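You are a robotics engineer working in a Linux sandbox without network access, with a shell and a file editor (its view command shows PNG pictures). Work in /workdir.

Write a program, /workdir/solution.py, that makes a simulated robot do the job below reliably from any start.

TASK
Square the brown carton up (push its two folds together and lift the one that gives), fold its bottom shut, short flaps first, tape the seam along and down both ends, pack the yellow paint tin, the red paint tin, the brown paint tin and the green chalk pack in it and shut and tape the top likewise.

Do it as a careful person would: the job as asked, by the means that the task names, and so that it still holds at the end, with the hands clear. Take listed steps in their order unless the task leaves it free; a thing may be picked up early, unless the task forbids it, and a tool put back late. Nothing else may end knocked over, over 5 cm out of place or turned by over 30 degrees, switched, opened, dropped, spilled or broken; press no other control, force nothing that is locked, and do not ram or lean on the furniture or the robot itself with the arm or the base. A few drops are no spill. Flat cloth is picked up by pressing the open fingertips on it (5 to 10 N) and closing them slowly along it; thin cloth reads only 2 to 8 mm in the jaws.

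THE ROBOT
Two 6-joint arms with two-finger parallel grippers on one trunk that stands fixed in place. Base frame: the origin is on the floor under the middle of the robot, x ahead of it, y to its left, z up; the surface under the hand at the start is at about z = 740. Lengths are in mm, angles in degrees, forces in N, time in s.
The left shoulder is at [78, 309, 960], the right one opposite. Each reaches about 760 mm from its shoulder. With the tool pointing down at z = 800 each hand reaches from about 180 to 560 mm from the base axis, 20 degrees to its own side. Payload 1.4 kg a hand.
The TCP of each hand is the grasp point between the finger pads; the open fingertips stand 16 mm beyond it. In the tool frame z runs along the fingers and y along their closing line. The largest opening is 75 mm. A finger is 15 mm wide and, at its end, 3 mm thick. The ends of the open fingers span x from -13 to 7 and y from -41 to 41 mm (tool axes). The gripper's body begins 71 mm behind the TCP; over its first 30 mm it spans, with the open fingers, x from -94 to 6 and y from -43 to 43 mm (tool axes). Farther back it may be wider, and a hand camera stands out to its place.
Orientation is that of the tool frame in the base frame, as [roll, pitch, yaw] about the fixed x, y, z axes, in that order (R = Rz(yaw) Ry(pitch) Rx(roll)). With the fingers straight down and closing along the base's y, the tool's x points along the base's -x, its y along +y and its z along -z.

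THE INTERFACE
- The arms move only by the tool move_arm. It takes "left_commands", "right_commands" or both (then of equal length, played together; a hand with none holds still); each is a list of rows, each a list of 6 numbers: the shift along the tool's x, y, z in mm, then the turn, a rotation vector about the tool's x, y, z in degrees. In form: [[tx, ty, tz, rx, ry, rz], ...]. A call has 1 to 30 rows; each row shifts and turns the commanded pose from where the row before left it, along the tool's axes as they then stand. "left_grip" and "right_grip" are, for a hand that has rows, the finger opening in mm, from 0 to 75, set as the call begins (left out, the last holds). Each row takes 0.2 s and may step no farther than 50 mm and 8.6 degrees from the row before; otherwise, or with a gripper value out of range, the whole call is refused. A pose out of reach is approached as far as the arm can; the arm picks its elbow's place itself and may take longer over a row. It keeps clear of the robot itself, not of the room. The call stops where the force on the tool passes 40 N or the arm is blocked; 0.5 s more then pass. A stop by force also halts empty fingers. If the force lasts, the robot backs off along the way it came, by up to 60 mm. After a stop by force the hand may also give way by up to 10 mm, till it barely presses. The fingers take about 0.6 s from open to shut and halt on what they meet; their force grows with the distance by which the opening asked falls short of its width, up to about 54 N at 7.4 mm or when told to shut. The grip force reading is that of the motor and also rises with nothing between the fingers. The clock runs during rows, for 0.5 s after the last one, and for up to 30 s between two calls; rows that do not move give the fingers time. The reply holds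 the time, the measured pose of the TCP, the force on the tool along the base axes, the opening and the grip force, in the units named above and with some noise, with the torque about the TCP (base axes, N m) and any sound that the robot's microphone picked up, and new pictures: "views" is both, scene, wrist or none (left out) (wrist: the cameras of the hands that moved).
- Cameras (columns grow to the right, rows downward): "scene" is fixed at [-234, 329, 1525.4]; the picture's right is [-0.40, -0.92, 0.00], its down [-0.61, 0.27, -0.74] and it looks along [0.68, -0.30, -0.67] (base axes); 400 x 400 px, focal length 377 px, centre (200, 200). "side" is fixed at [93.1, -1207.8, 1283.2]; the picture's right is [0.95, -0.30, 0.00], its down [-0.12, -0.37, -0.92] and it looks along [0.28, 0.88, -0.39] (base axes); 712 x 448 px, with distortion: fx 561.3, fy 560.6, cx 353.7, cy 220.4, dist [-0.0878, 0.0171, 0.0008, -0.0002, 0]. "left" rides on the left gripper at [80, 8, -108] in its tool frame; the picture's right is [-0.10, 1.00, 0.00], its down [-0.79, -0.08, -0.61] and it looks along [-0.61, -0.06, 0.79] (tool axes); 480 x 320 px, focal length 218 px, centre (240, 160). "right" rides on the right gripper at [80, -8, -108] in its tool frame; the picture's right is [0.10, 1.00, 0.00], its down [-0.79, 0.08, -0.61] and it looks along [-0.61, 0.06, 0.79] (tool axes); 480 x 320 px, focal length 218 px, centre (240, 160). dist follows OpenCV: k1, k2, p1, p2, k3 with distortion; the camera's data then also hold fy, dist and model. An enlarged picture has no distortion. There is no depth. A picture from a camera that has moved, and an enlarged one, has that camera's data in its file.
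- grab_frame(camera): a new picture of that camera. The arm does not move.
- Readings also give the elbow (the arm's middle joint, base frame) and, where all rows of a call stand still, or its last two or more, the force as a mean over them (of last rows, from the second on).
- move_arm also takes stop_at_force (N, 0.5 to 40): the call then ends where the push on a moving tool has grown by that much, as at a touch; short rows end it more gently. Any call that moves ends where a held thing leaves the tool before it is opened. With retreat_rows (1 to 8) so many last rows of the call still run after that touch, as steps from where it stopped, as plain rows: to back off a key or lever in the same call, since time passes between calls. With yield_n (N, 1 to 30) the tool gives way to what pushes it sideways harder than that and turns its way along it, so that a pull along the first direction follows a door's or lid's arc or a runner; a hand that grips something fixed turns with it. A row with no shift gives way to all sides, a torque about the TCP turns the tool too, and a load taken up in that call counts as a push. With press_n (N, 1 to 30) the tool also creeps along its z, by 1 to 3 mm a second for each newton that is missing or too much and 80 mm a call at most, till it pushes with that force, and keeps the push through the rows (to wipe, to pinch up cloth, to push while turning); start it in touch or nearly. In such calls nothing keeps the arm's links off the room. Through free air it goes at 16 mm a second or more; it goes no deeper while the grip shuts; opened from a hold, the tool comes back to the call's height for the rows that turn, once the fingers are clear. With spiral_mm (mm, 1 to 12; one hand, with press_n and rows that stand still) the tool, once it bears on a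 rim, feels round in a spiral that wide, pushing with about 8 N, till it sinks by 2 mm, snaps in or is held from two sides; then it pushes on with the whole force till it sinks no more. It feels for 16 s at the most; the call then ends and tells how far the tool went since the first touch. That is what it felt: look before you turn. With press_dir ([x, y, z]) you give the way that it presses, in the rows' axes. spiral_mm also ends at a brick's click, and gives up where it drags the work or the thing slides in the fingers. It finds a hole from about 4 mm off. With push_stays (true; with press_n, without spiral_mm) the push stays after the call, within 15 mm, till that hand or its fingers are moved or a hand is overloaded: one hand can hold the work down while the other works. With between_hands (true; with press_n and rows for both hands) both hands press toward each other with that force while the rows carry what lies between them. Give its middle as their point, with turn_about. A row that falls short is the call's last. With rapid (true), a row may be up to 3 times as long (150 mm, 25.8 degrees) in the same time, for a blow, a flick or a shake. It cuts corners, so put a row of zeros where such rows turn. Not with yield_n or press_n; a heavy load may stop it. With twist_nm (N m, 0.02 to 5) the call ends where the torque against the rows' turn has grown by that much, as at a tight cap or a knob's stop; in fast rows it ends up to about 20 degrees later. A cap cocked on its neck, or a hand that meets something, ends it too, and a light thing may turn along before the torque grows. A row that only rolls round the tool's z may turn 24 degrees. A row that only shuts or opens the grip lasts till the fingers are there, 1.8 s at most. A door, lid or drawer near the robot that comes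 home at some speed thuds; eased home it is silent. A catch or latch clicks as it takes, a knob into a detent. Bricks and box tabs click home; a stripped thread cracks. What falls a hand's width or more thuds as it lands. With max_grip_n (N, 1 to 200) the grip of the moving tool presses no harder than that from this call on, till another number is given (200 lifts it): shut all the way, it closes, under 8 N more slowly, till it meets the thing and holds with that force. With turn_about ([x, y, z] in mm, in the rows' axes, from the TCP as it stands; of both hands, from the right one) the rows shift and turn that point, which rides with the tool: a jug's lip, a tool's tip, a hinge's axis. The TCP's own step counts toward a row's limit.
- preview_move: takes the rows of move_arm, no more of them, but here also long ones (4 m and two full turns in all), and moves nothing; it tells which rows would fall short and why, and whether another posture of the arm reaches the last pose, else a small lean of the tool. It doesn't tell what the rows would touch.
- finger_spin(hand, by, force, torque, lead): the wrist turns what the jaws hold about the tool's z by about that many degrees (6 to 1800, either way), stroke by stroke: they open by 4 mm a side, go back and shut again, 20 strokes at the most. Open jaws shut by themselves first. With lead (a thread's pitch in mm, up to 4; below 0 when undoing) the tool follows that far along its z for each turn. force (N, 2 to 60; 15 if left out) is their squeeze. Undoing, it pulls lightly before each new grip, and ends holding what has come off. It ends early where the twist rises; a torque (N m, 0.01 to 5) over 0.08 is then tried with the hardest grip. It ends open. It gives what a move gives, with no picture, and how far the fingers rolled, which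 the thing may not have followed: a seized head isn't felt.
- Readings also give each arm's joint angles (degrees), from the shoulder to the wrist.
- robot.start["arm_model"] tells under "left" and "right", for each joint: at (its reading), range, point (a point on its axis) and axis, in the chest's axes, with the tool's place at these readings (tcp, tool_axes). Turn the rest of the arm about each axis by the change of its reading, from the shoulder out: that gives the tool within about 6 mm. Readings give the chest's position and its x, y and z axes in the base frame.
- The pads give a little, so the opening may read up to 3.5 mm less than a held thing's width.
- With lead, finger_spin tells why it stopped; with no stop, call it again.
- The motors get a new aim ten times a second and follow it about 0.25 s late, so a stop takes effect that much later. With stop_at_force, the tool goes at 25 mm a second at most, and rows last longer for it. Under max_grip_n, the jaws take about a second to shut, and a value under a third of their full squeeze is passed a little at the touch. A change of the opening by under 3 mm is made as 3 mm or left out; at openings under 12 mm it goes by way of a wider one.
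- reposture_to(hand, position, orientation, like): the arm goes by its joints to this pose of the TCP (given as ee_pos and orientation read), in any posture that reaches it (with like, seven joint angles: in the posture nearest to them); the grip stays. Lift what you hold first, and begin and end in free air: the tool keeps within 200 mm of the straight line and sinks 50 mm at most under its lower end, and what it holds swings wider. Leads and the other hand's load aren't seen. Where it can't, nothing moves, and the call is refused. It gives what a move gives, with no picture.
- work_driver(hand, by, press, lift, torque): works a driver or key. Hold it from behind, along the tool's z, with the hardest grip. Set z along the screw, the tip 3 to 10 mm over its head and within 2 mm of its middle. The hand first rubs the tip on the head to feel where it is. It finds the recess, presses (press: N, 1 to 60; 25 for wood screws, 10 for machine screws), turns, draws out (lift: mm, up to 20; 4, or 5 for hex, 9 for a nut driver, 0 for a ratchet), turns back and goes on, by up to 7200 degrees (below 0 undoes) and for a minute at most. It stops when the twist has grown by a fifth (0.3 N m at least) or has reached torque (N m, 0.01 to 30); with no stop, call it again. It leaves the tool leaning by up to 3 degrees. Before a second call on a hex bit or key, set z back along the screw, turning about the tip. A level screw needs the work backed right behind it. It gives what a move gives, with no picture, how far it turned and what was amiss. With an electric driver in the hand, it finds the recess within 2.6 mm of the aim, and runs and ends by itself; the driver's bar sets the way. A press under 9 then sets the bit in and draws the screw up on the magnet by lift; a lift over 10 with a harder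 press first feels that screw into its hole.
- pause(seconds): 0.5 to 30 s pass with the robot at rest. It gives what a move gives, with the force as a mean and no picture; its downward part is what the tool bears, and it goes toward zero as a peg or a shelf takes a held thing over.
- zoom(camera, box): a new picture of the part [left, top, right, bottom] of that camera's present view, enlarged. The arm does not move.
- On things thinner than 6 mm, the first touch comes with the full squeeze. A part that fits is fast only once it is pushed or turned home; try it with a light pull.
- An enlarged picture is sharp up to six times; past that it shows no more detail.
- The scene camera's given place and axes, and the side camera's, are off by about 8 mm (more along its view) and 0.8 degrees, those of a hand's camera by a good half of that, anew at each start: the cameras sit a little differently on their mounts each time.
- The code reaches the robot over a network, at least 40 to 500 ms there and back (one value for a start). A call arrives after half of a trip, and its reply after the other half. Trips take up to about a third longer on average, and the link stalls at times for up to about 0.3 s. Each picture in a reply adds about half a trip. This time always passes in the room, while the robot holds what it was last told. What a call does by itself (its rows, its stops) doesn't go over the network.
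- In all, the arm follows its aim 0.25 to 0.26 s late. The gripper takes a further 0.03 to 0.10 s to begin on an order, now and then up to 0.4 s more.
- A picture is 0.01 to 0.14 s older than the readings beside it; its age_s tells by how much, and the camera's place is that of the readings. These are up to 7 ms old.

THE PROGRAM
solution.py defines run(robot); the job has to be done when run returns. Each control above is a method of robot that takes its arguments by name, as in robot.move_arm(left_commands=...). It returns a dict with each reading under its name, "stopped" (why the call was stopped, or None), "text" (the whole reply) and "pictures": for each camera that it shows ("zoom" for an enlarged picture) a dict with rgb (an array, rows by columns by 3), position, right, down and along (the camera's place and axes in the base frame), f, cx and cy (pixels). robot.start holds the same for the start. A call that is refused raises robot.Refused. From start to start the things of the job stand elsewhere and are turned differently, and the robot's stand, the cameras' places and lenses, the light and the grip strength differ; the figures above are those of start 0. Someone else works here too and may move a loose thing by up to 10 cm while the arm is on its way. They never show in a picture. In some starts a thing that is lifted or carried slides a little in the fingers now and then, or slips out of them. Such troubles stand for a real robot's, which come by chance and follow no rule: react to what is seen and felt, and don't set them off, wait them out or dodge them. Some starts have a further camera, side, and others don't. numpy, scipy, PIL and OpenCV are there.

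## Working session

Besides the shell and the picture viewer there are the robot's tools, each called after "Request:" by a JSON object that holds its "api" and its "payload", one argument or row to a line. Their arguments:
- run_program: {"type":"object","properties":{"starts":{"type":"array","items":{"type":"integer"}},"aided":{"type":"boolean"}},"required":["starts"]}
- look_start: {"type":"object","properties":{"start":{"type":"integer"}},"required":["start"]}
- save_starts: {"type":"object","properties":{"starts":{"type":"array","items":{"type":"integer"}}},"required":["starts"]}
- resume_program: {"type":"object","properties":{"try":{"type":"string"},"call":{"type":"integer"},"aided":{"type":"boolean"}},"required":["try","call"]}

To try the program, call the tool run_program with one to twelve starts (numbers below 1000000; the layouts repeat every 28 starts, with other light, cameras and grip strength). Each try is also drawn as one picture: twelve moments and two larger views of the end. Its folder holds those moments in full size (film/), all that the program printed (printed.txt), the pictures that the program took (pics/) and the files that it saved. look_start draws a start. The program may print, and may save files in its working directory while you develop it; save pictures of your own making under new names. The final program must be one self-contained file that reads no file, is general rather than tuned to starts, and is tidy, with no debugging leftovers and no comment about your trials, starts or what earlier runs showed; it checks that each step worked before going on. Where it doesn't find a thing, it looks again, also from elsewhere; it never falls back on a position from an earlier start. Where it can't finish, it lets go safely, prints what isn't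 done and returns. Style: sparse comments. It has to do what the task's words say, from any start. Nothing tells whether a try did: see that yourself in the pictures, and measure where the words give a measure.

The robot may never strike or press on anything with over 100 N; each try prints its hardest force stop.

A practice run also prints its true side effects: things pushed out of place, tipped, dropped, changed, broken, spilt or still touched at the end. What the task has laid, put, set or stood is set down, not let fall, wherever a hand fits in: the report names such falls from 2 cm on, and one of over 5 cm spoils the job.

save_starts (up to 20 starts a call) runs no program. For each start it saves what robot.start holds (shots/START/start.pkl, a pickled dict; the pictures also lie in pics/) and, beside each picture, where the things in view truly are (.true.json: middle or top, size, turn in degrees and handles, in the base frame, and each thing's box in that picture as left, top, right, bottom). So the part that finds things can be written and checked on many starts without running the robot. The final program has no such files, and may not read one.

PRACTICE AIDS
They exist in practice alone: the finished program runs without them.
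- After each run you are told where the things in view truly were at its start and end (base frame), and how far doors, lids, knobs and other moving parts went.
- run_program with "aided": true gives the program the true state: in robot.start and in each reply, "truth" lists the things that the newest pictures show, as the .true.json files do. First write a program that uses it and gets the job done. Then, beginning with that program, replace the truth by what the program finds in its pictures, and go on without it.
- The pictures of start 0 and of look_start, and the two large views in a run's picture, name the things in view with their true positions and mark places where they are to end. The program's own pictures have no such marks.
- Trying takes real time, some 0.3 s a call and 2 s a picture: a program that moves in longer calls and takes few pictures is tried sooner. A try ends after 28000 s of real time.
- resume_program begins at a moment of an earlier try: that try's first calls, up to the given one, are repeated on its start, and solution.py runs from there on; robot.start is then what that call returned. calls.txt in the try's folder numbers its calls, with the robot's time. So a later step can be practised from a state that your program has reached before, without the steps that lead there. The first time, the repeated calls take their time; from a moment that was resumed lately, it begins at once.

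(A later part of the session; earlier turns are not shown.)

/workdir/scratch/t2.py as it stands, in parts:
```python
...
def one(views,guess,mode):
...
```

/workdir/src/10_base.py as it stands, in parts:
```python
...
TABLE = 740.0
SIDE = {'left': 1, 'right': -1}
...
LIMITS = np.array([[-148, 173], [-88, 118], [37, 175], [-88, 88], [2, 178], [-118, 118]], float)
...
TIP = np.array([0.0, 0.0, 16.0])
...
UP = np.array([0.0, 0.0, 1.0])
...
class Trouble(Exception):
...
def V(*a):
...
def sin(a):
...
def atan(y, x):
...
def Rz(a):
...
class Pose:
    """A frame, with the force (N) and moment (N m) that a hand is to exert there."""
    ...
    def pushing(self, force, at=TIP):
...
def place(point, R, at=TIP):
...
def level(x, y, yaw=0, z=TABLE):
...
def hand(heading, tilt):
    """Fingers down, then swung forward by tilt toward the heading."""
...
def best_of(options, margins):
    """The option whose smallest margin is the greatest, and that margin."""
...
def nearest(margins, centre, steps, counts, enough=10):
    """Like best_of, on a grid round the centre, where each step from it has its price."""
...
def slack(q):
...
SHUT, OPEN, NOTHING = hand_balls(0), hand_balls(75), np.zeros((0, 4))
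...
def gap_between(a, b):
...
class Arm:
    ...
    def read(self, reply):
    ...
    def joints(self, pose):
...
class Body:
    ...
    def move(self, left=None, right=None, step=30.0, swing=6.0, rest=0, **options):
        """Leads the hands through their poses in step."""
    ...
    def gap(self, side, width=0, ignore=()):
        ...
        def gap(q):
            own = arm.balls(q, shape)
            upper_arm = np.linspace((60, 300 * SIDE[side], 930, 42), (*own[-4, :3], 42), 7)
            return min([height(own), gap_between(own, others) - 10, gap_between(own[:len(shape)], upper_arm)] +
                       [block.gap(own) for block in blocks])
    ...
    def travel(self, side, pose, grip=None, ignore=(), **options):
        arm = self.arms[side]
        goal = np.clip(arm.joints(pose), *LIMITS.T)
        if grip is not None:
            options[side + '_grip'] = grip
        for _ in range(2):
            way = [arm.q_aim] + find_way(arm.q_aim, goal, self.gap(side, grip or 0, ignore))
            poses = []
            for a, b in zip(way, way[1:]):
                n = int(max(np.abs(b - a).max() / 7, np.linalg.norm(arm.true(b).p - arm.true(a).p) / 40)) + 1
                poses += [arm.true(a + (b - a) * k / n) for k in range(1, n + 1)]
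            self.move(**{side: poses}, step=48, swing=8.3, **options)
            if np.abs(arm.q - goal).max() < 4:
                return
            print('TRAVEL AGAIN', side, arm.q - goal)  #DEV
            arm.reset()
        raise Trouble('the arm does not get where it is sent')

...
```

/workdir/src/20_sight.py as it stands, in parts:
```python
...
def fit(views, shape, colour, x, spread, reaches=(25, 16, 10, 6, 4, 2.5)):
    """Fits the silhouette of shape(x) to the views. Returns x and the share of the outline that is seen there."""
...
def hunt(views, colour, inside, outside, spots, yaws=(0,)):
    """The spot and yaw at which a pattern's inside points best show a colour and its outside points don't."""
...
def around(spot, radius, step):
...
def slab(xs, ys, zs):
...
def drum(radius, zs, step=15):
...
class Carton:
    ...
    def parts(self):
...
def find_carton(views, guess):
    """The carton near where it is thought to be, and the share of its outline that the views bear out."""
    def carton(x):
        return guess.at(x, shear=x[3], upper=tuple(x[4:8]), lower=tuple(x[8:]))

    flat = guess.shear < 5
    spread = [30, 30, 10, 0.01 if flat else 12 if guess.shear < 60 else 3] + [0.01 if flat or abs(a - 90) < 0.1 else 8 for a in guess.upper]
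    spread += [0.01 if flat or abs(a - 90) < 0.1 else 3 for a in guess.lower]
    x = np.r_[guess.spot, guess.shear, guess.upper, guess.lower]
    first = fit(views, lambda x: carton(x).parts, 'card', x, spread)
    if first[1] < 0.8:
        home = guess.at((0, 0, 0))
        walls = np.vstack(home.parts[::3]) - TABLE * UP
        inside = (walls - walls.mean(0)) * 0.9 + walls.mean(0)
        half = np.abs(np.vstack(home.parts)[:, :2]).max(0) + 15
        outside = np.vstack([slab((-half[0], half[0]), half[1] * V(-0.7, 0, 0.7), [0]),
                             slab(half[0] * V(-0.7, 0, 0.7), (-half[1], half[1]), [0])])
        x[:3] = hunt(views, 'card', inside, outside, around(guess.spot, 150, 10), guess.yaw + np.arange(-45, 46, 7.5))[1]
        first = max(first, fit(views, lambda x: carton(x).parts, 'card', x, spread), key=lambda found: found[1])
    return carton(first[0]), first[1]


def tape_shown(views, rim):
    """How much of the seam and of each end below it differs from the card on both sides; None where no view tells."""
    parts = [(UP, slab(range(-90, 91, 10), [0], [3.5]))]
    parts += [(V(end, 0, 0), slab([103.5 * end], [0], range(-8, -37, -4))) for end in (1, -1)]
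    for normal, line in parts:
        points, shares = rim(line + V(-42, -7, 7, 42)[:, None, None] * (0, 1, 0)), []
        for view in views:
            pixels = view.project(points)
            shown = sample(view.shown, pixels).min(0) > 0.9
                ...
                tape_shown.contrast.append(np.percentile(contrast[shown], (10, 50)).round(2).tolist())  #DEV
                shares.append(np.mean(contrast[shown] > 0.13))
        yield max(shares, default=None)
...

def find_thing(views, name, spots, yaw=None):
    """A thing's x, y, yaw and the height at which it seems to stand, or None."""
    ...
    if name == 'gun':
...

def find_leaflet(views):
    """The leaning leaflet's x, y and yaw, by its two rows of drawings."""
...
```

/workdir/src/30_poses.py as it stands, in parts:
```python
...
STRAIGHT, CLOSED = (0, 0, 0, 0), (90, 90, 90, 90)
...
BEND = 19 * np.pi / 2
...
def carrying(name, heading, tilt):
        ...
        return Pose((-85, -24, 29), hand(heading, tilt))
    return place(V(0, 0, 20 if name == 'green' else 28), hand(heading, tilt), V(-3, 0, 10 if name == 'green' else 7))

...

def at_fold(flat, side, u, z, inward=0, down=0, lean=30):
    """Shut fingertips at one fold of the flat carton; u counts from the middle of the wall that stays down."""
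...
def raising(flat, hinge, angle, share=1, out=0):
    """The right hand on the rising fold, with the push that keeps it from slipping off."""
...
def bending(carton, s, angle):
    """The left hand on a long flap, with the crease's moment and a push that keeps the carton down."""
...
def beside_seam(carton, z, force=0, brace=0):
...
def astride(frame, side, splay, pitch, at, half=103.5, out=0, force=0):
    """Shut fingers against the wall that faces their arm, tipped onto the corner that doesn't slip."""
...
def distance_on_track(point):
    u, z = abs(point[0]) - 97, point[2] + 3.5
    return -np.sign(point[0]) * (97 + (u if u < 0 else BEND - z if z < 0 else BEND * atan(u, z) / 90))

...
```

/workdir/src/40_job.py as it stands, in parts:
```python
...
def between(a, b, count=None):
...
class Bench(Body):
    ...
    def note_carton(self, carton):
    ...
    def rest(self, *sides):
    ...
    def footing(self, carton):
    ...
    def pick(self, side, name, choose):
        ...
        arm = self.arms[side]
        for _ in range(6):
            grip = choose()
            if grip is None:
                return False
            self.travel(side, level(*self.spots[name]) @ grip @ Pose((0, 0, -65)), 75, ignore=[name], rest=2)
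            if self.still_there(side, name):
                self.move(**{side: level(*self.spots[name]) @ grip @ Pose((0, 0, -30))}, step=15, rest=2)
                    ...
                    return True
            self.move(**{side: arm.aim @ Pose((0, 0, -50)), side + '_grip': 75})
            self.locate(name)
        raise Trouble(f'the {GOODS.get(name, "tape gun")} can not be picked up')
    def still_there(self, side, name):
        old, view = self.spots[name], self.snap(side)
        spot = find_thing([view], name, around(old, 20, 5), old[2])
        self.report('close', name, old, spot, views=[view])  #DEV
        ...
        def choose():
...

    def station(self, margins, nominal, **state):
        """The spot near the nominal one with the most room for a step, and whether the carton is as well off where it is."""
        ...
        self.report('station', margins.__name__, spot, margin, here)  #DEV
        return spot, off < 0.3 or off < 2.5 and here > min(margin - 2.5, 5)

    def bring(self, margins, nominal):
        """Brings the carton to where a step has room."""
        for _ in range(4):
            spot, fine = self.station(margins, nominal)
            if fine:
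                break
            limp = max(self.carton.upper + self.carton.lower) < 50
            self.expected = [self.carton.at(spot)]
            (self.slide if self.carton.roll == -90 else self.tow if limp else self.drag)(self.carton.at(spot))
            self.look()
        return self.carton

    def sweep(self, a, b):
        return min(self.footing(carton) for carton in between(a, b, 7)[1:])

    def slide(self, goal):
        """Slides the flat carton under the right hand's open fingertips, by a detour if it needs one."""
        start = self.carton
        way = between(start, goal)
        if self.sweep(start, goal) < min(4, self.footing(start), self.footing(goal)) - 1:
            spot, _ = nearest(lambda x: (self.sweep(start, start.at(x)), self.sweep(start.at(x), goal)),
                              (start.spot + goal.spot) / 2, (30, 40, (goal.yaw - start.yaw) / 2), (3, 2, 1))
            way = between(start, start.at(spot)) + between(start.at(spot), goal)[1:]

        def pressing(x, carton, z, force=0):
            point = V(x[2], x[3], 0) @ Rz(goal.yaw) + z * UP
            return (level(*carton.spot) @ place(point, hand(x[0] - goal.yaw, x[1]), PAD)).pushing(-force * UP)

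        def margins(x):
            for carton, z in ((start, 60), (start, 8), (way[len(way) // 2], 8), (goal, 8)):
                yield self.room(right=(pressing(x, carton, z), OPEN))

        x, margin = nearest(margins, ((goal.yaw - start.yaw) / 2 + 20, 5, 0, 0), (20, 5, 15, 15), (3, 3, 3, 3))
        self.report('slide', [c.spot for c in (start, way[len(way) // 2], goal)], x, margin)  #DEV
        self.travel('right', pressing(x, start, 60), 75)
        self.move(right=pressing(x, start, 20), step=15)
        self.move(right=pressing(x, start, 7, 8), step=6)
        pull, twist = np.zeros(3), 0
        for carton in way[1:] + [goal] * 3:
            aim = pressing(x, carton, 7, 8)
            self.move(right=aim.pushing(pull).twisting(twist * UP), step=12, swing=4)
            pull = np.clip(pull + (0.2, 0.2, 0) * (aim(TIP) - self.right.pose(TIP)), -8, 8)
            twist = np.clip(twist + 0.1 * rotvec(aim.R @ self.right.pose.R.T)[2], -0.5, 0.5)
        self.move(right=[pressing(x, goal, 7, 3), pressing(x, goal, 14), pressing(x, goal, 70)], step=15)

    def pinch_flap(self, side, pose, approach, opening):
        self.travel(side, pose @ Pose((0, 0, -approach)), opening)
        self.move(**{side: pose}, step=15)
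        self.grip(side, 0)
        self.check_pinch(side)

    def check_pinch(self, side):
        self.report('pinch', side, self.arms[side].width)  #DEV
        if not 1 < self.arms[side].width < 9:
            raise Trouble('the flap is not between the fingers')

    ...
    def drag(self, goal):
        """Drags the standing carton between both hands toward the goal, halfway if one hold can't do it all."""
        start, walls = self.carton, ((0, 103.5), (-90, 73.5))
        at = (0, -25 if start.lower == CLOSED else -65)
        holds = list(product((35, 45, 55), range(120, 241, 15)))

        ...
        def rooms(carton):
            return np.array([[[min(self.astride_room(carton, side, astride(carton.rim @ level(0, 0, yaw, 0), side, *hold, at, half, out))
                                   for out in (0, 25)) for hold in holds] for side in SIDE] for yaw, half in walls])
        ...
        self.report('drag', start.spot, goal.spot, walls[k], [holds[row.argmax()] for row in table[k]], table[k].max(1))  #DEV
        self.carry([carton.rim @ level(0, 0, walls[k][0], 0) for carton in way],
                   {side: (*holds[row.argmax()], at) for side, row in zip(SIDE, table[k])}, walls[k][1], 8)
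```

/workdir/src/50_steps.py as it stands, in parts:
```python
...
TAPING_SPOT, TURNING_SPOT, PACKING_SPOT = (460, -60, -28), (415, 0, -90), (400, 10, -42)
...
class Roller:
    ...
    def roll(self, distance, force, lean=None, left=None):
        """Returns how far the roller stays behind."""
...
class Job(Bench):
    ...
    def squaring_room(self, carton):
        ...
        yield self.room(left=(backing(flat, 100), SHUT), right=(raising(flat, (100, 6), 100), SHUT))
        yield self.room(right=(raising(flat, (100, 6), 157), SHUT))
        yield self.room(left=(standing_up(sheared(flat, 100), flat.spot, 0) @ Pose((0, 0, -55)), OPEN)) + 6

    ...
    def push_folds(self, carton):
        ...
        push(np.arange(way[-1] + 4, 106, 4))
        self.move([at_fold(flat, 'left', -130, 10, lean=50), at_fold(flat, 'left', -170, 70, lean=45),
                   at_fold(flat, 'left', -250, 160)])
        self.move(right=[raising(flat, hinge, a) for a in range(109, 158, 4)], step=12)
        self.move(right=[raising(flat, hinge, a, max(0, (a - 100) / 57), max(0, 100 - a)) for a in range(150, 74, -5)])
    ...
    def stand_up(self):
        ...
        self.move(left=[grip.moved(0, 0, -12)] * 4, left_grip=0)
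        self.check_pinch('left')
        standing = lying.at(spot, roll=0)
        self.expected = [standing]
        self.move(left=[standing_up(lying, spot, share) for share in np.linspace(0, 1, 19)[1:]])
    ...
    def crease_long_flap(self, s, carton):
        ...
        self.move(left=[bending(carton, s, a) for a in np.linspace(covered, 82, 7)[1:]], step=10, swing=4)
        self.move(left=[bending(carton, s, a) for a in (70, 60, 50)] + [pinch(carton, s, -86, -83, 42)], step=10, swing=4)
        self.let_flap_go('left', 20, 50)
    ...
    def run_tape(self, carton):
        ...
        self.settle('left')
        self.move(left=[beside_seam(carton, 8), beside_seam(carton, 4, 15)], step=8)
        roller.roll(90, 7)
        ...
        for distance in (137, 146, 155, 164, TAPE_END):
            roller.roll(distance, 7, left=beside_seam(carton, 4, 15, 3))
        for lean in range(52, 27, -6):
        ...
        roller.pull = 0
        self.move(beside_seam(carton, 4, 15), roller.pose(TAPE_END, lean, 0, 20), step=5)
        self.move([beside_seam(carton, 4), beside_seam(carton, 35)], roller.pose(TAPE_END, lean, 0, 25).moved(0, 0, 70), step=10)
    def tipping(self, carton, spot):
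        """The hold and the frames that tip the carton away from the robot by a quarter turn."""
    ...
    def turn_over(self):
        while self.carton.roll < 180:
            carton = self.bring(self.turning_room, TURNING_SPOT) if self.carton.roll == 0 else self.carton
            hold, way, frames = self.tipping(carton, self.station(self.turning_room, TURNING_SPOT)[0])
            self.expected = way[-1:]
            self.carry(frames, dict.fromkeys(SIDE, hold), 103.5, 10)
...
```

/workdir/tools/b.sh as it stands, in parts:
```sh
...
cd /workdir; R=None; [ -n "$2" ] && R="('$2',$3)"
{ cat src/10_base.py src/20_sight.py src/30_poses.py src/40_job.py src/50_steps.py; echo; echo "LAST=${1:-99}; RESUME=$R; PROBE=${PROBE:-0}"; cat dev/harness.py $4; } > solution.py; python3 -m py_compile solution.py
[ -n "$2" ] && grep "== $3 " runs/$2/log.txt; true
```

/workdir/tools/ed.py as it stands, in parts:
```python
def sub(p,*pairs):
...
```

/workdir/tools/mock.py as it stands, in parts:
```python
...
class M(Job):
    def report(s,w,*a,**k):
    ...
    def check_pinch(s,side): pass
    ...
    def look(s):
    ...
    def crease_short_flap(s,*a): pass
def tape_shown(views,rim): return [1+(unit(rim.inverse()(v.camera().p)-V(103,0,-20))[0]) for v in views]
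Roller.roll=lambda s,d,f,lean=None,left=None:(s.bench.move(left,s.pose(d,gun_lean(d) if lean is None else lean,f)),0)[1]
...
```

View /workdir/scratch/a.png

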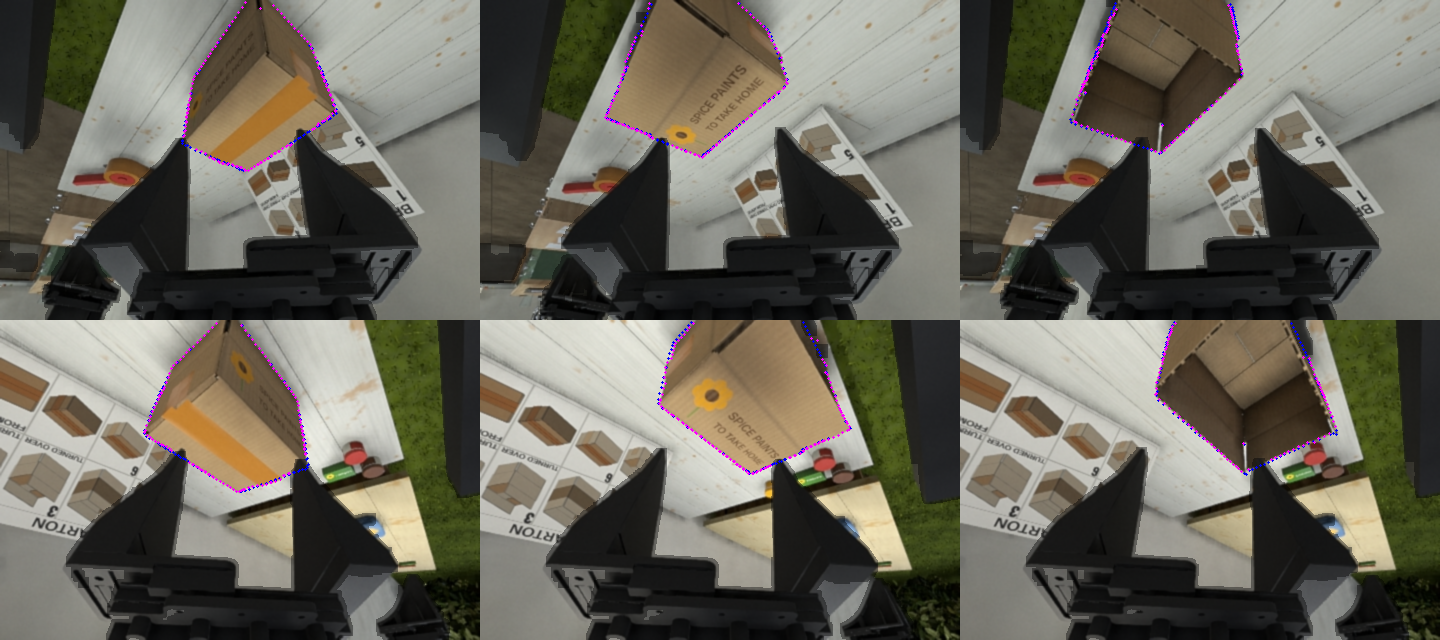

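```bash
cd /workdir; cat > scratch/e.py <<'E'
exec(open('/workdir/tools/ed.py').read())
sub('src/10_base.py',
("gap_between(own, others) - 10,","gap_between(own, others) - 22,"),
("""        goal = np.clip(arm.joints(pose), *LIMITS.T)
""","""        if slack(arm.joints(pose)) < -10:
            raise Trouble('out of reach')
        goal = np.clip(arm.joints(pose), *LIMITS.T)
"""))
between('src/20_sight.py',"    x = np.r_[guess.spot, guess.shear, guess.upper, guess.lower]","def tape_shown",'''
    def from_spot(spot):
        """Folds that are far from the guess have to fit clearly better, since the leaflet's drawings look like card."""
        folds = np.r_[guess.shear, guess.upper, guess.lower]
        whole = fit(views, lambda x: guess.at(x).parts, 'card', spot, spread[:3], (25, 16, 10))[0]
        near = fit(views, lambda x: carton(x).parts, 'card', np.r_[whole, folds], spread, (8, 6, 4, 2.5))
        far = near if near[1] > 0.9 else fit(views, lambda x: carton(x).parts, 'card', np.r_[spot, folds], spread)
        return far if far[1] > near[1] + 0.04 else near

    x, seen = from_spot(guess.spot)
    if seen < 0.7:
        home = guess.at((0, 0, 0))
        walls = np.vstack(home.parts[::3]) - TABLE * UP
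        inside = (walls - walls.mean(0)) * 0.9 + walls.mean(0)
        half = np.abs(np.vstack(home.parts)[:, :2]).max(0) + 15
        outside = np.vstack([slab((-half[0], half[0]), half[1] * V(-0.7, 0, 0.7), [0]),
                             slab(half[0] * V(-0.7, 0, 0.7), (-half[1], half[1]), [0])])
        spot = hunt(views, 'card', inside, outside, around(guess.spot, 150, 10), guess.yaw + np.arange(-45, 46, 7.5))[1]
        x, seen = max((x, seen), from_spot(spot), key=lambda found: found[1])
    return carton(x), seen


''')
sub('src/20_sight.py',("contrast[shown] > 0.13","contrast[shown] > 0.075"))
between('src/20_sight.py',"def find_thing(","def find_leaflet",'''def find_thing(views, name, spots, old=None):
    """A thing's x, y, yaw and the height at which it seems to stand, or None."""
    colour, turns = name, [range(-180, 180, 10)]
    if name == 'gun':
        colour, shapes = 'red', [[drum(37, (54, 55)), slab((-190, -64), (-34.5, -14), (15, 43))]]
        inside = np.vstack([drum(22, [55], 90), slab((-180, -145, -110, -74), [-23], [35])])
        outside = np.vstack([drum(55, [55], 90), slab((-165, -105), (-60, 14), [35]), slab((-203, -52), [-23], [35])])
    elif name == 'green':
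        turns, shapes = np.arange(-90, 90, 15).reshape(4, 3), [[slab((-37.5, 37.5), (-22.5, 22.5), (0, 26))]]
        inside, outside = slab((-30, 0, 30), (-15, 15), [22]), np.vstack([slab((-25, 25), (-38, 38), [22]), drum(55, [22], 180)])
    else:  # a tin's label goes only part of the way round, so its lid may be all that has its colour
        turns, shapes = [[0]], [[drum(24, (3.5, 38))], [drum(24.5, (30, 38))]]
        inside, outside = np.vstack([drum(17, [37], 45), [0, 0, 37]]), drum(34, [37], 45)
    spread = 8, 8, 10 if name in ('gun', 'green') else 0.001, 3
    if old is not None:
        turns = [old[2] + V(0, -10, 10) * (spread[2] > 1)]
    found = [hunt(views, colour, inside, outside, spots, yaws) for yaws in turns]
    starts = [x for score, x in found if score > 0.35]
    find_thing.score, find_thing.seen = max(score for score, x in found), 0  #DEV
    if not starts:
        return None
    reaches = (6, 4, 3, 3) if old is None else (14, 9, 6, 4, 3, 3)
    x, seen = max((fit(views, lambda x: [level(*x)(part) for part in parts], colour, [*start[:3], TABLE], spread, reaches)
                   for start in starts + [old] * (old is not None) for parts in shapes), key=lambda found: found[1])
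    find_thing.seen = seen  #DEV
    return x if seen > 0.35 else None


''')
sub('src/30_poses.py',
("(u if u < 0 else BEND - z","(u if u < min(0, z) else BEND - z"),
("    return place(V(0, 0, 20 if name == 'green' else 28), hand(heading, tilt), V(-3, 0, 10 if name == 'green' else 7))",
 "    point = Rz(heading) @ V(5 * sin(tilt), 0, 20 if name == 'green' else 28)\n    return place(point, hand(heading, tilt), V(-3, 0, 10 if name == 'green' else 7))"),
("def at_fold(",'''def pressing(flat, side, u, v, tilt, z=7, force=0):
    """Shut fingertips on the flat carton, pointing away from their shoulder."""
    point = level(*flat.spot)(u, v, z)
    return place(point, hand(atan(point[1] - 300 * SIDE[side], point[0] - 60), tilt), V(4, 0, 16)).pushing(-force * UP)


def at_fold('''))
sub('src/40_job.py',
("""            self.travel(side, level(*self.spots[name]) @ grip @ Pose((0, 0, -65)), 75, ignore=[name], rest=2)
""","""            above = level(*self.spots[name]) @ grip @ Pose((0, 0, -65))
            self.travel(side, above, 75, ignore=[name], rest=2)
"""),
("arm.aim @ Pose((0, 0, -50)), side + '_grip': 75})\n            self.locate","above, side + '_grip': 75})\n            self.locate"),
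("""        arm = self.arms[side]
        for _ in range(6):
            grip = choose()""","""        for _ in range(6):
            grip = choose()"""),
("around(old, 20, 5), old[2])","around(old, 20, 5), old)"),
("def station(self, margins, nominal, **state):","def station(self, margins, nominal, enough=5, **state):"),
("min(margin - 2.5, 5)","min(margin - 2.5, enough)"),
("""        for _ in range(4):
            spot, fine = self.station(margins, nominal)
            if fine:
                break
""","""        for enough in (5, 5, 3, 2, 1, 0):
            spot, fine = self.station(margins, nominal, enough)
            if fine:
                return self.carton
"""),
("""            self.look()
        return self.carton

    def sweep""","""            self.look()
        raise Trouble('the carton does not get to where there is room')

    def sweep"""),
("""        start, walls = self.carton, ((0, 103.5), (-90, 73.5))
        at = (0, -25 if start.lower == CLOSED else -65)
""","""        start = self.carton
        walls = ((0, 103.5), (-90, 73.5))[:1 if start.roll else 2]
        at = (0, 78 if start.roll or start.lower == CLOSED else 106)
"""),
("astride(carton.rim @ level(0, 0, yaw, 0), side,","astride(level(*carton.spot + (0, 0, yaw)), side,"),
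("[carton.rim @ level(0, 0, walls[k][0], 0) for carton in way]","[level(*carton.spot + (0, 0, walls[k][0])) for carton in way]"),
("Drags the standing carton between","Drags the carton between"),
)
between('src/40_job.py',"    def slide(self","    def pinch_flap",'''    def slide(self, goal):
        """Slides the flat carton under the fingertips of both hands, by a detour if it needs one."""
        start = self.carton
        way = between(start, goal)
        if self.sweep(start, goal) < min(4, self.footing(start), self.footing(goal)) - 1:
            spot, _ = nearest(lambda x: (self.sweep(start, start.at(x)), self.sweep(start.at(x), goal)),
                              (start.spot + goal.spot) / 2, (30, 40, (goal.yaw - start.yaw) / 2), (3, 2, 1))
            way = between(start, start.at(spot)) + between(start.at(spot), goal)[1:]
        moments = (start, 7), (goal, 7), (way[len(way) // 2], 7), (start, 50), (goal, 50)

        def room(**holds):
            return (self.room(**{h: (pressing(carton, h, *holds[h], z), SHUT) for h in holds}) for carton, z in moments)

        @lru_cache(None)
        def best_hold(side, point):
            return best_of([(*point, tilt) for tilt in (10, 0, 20, 30, 38, 45)], lambda hold: [12, *room(**{side: hold})])

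        def margins(points):
            yield np.hypot(*np.subtract(*points)) / 10 - 12
            yield from (best_hold(h, point)[1] for h, point in zip(SIDE, points))
            yield from room(**{h: best_hold(h, point)[0] for h, point in zip(SIDE, points)})

        points, margin = best_of(product(product((-110, 110, -55, 55, -145, 145), (0, -45, 45, -90, 90)), repeat=2), margins)
        holds = {h: best_hold(h, point)[0] for h, point in zip(SIDE, points)}
        self.report('slide', [c.spot for c in (start, way[len(way) // 2], goal)], holds, margin)  #DEV

        def both(carton, z, force=0):
            return {h: pressing(carton, h, *holds[h], z, force) for h in SIDE}

        for side, pose in both(start, 50).items():
            self.travel(side, pose, 0)
        self.move(**both(start, 20), step=15)
        self.move(**both(start, 7, 6), step=6)
        pulls = dict.fromkeys(SIDE, np.zeros(3))
        for carton in way[1:] + [goal] * 2:
            self.move(**{h: aim.pushing(pulls[h]) for h, aim in both(carton, 7, 6).items()}, step=12, swing=4)
            for h, arm in self.arms.items():
                pulls[h] = np.clip(pulls[h] + (0.15, 0.15, 0) * (arm.aim(TIP) - arm.pose(TIP)), -5, 5)
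        for z, force in ((7, 2), (50, 0)):
            self.move(**both(goal, z, force), step=12)

''')
sub('src/50_steps.py',
("""        self.move([at_fold(flat, 'left', -130, 10, lean=50), at_fold(flat, 'left', -170, 70, lean=45),
                   at_fold(flat, 'left', -250, 160)])
""","""        self.move([at_fold(flat, 'left', -130, 10, lean=50), at_fold(flat, 'left', -150, 50, lean=48)])
        self.rest('left')
"""),
("""        self.move(left=[bending(carton, s, a) for a in (70, 60, 50)] +""","""        self.check_pinch('left')
        self.note_carton(self.expected[0])
        self.move(left=[bending(carton, s, a) for a in (70, 60, 50)] +"""),
("""[beside_seam(carton, 8), beside_seam(carton, 4, 15)], step=8)""","""[beside_seam(carton, 8), beside_seam(carton, 4, 18)], step=8)"""),
("roller.roll(distance, 7, left=beside_seam(carton, 4, 15, 3))","roller.roll(distance, 6, left=beside_seam(carton, 4, 18, 4))"),
("self.move(beside_seam(carton, 4, 15), roller","self.move(beside_seam(carton, 4, 18), roller"),
("""            carton = self.bring(self.turning_room, TURNING_SPOT) if self.carton.roll == 0 else self.carton
            hold, way, frames = self.tipping(carton, self.station(self.turning_room, TURNING_SPOT)[0])
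""","""            carton = self.bring(self.turning_room, TURNING_SPOT)
            hold, way, frames = self.tipping(carton, self.station(self.turning_room, TURNING_SPOT)[0])
"""),
("""        yield self.room(right=(raising(flat, (100, 6), 157), SHUT))
""","""        yield self.room(left=(at_fold(flat, 'left', -114, 70), SHUT), right=(at_fold(flat, 'right', 255, 70), SHUT)) + 3
        yield self.room(left=(at_fold(flat, 'left', -150, 50, lean=48), SHUT)) + 6
        yield self.room(right=(raising(flat, (100, 6), 157), SHUT))
"""))
E
python3 scratch/e.py; (python3 tools/mock.py slide 1 $(seq 0 13) > scratch/o0.txt 2>&1 & python3 tools/mock.py slide 1 $(seq 14 27) > scratch/o1.txt 2>&1; wait); cat scratch/o0.txt scratch/o1.txt | sed 's/array//g' | grep -v calls | paste -sd' ' | sed 's/start/\nstart/g' | sed 's/  */ /g' | cut -c1-260
```

```text
start 0 slide [([ 367., -273., -110.]), ([ 351., -212., -90.]), ([ 395., -150., -90.])] {'left': (-110, 0, 30), 'right': (145, 0, 10)} 12 
start 1 slide [([ 452., -283., -16.]), ([ 446., -196., -56.]), ([ 440., -120., -90.])] {'left': (-110, 0, 38), 'right': (145, 0, 20)} 12 
start 2 slide [([ 354., -144., -88.]), ([ 397., -132., -89.]), ([ 440., -120., -90.])] {'left': (-110, 0, 10), 'right': (145, 0, 10)} 12 
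start 3 
start 4 slide [([ 370., -230., -90.]), ([ 409., -169., -90.]), ([ 440., -120., -90.])] {'left': (-110, 0, 20), 'right': (145, 0, 10)} 12 
start 5 slide [([520., -21., -91.]), ([476., -76., -91.]), ([ 440., -120., -90.])] {'left': (-110, 0, 20), 'right': (145, 0, 10)} 12 
start 6 
start 7 slide [([ 328., -243., -63.]), ([ 381., -176., -75.]), ([ 425., -120., -84.])] {'left': (-110, 0, 10), 'right': (145, 0, 10)} 12 
start 8 slide [([ 411., -169., -107.]), ([ 428., -140., -97.]), ([ 440., -120., -90.])] {'left': (-110, 0, 20), 'right': (145, 0, 10)} 12 
start 9 slide [([ 366., -209., -93.]), ([ 403., -165., -92.]), ([ 440., -120., -90.])] {'left': (-110, 0, 20), 'right': (145, 0, 10)} 12 
start 10 slide [([ 520., -180., -90.]), ([ 474., -146., -90.]), ([ 440., -120., -90.])] {'left': (-110, 0, 30), 'right': (145, 0, 10)} 12 
start 11 slide [([ 354., -230., -95.]), ([ 402., -169., -92.]), ([ 440., -120., -90.])] {'left': (-110, 0, 20), 'right': (145, 0, 10)} 12 
start 12 slide [([ 410., -199., -76.]), ([ 427., -154., -84.]), ([ 440., -120., -90.])] {'left': (-110, 0, 20), 'right': (145, 0, 10)} 12 
start 13 slide [([ 396., -270., -96.]), ([ 418., -195., -93.]), ([ 440., -120., -90.])] {'left': (-110, 0, 30), 'right': (145, 0, 10)} 12 
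start 14 slide [([ 471., -140., -68.]), ([ 452., -128., -81.]), ([ 440., -120., -90.])] {'left': (-110, 0, 20), 'right': (145, 0, 10)} 12 
start 15 HIT 0 left stand -11 slide [([ 503., -166., -106.]), ([ 471., -143., -98.]), ([ 440., -120., -90.])] {'left': (-110, 0, 38), 'right': (145, 0, 10)} 12 
start 16 slide [([ 526., -249., -76.]), ([ 483., -185., -83.]), ([ 440., -120., -90.])] {'left': (-110, 0, 38), 'right': (145, 0, 20)} 12 
start 17 slide [([ 313., -192., -78.]), ([ 377., -156., -84.]), ([ 440., -120., -90.])] {'left': (-110, 0, 10), 'right': (145, 0, 10)} 12 
start 18 slide [([ 338., -202., -95.]), ([ 394., -157., -92.]), ([ 440., -120., -90.])] {'left': (-110, 0, 10), 'right': (145, 0, 10)} 12 
start 19 slide [([ 502., -116., -88.]), ([ 465., -118., -89.]), ([ 440., -120., -90.])] {'left': (-110, 0, 20), 'right': (145, 0, 10)} 12 
start 20 slide [([498., -99., 10.]), ([ 469., -109., -40.]), ([ 440., -120., -90.])] {'left': (-110, 45, 20), 'right': (110, -90, 30)} 12 
start 21 slide [([ 512., -189., -54.]), ([ 472., -151., -74.]), ([ 440., -120., -90.])] {'left': (-110, 0, 30), 'right': (145, 0, 20)} 12 
start 22 
start 23 slide [([ 508., -209., -38.]), ([ 471., -161., -66.]), ([ 440., -120., -90.])] {'left': (-110, 0, 30), 'right': (145, 0, 30)} 12 
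start 24 slide [([ 442., -234., -63.]), ([ 441., -170., -78.]), ([ 440., -120., -90.])] {'left': (-110, 0, 30), 'right': (145, 0, 10)} 12 
start 25 
start 26 slide [([ 394., -153., -96.]), ([ 422., -133., -92.]), ([ 440., -120., -90.])] {'left': (-110, 0, 10), 'right': (145, 0, 10)} 12 
start 27 slide [([ 480., -238., -66.]), ([ 458., -173., -79.]), ([ 440., -120., -90.])] {'left': (-110, 0, 30), 'right': (145, 0, 10)} 12
```

```bash
cd /workdir; ls; wc -l src/*.py dev/*.py tools/*; cat tools/b.sh; ls runs | tail -20
```

```text
__pycache__
dev
pics
runs
scratch
shots
solution.py
src
start0
tools
   448 src/10_base.py
   369 src/20_sight.py
   158 src/30_poses.py
   489 src/40_job.py
   388 src/50_steps.py
    77 dev/dev.py
    16 dev/e1.py
    23 dev/e10.py
    23 dev/e11.py
    21 dev/e12.py
    18 dev/e13.py
    17 dev/e14.py
    17 dev/e15.py
     9 dev/e2.py
    12 dev/e3.py
    24 dev/e4.py
    15 dev/e5.py
    20 dev/e6.py
     7 dev/e7.py
    17 dev/e8.py
    21 dev/e9.py
    25 dev/f1.py
    14 dev/f10.py
    21 dev/f11.py
    30 dev/f2.py
    20 dev/f3.py
    23 dev/f4.py
    31 dev/f5.py
    28 dev/f6.py
    21 dev/f7.py
    23 dev/f8.py
    13 dev/f9.py
    16 dev/g1.py
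    15 dev/g2.py
    13 dev/g3.py
     5 dev/g4.py
    14 dev/g5.py
     9 dev/g6.py
    12 dev/h1.py
     8 dev/h2.py
    14 dev/h3.py
    26 dev/h4.py
     8 dev/h5.py
    91 dev/harness.py
     7 dev/i1.py
     4 dev/i2.py
     6 dev/i3.py
     8 dev/i4.py
    34 dev/j1.py
    33 dev/k1.py
    15 dev/k2.py
    16 dev/k3.py
    25 dev/kin.py
    60 dev/lib0.py
    56 dev/lib1.py
   101 dev/lib2.py
    48 dev/lib3.py
   136 dev/lib4.py
     5 tools/b.sh
    43 tools/calfit.py
    35 tools/calfit2.py
    20 tools/data.py
     9 tools/ed.py
    23 tools/geo.py
    22 tools/lay.py
    58 tools/mock.py
    16 tools/mont.py
     7 tools/over.py
     6 tools/tops.py
     7 tools/tru.py
    59 tools/ut.py
     4 tools/v.sh
  3532 total
#!/bin/bash
# b.sh LAST [run stage] [extra.py] : development build
cd /workdir; R=None; [ -n "$2" ] && R="('$2',$3)"
{ cat src/10_base.py src/20_sight.py src/30_poses.py src/40_job.py src/50_steps.py; echo; echo "LAST=${1:-99}; RESUME=$R; PROBE=${PROBE:-0}"; cat dev/harness.py $4; } > solution.py; python3 -m py_compile solution.py
[ -n "$2" ] && grep "== $3 " runs/$2/log.txt; true
100_start1
100_start2
100_start4
100_start5
100_start7
101_start1
102_start1
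103_start1
104_start1
105_start1
106_start1
107_start6
108_start0
108_start1
108_start2
108_start4
108_start5
108_start7
108_start8
108_start9
```

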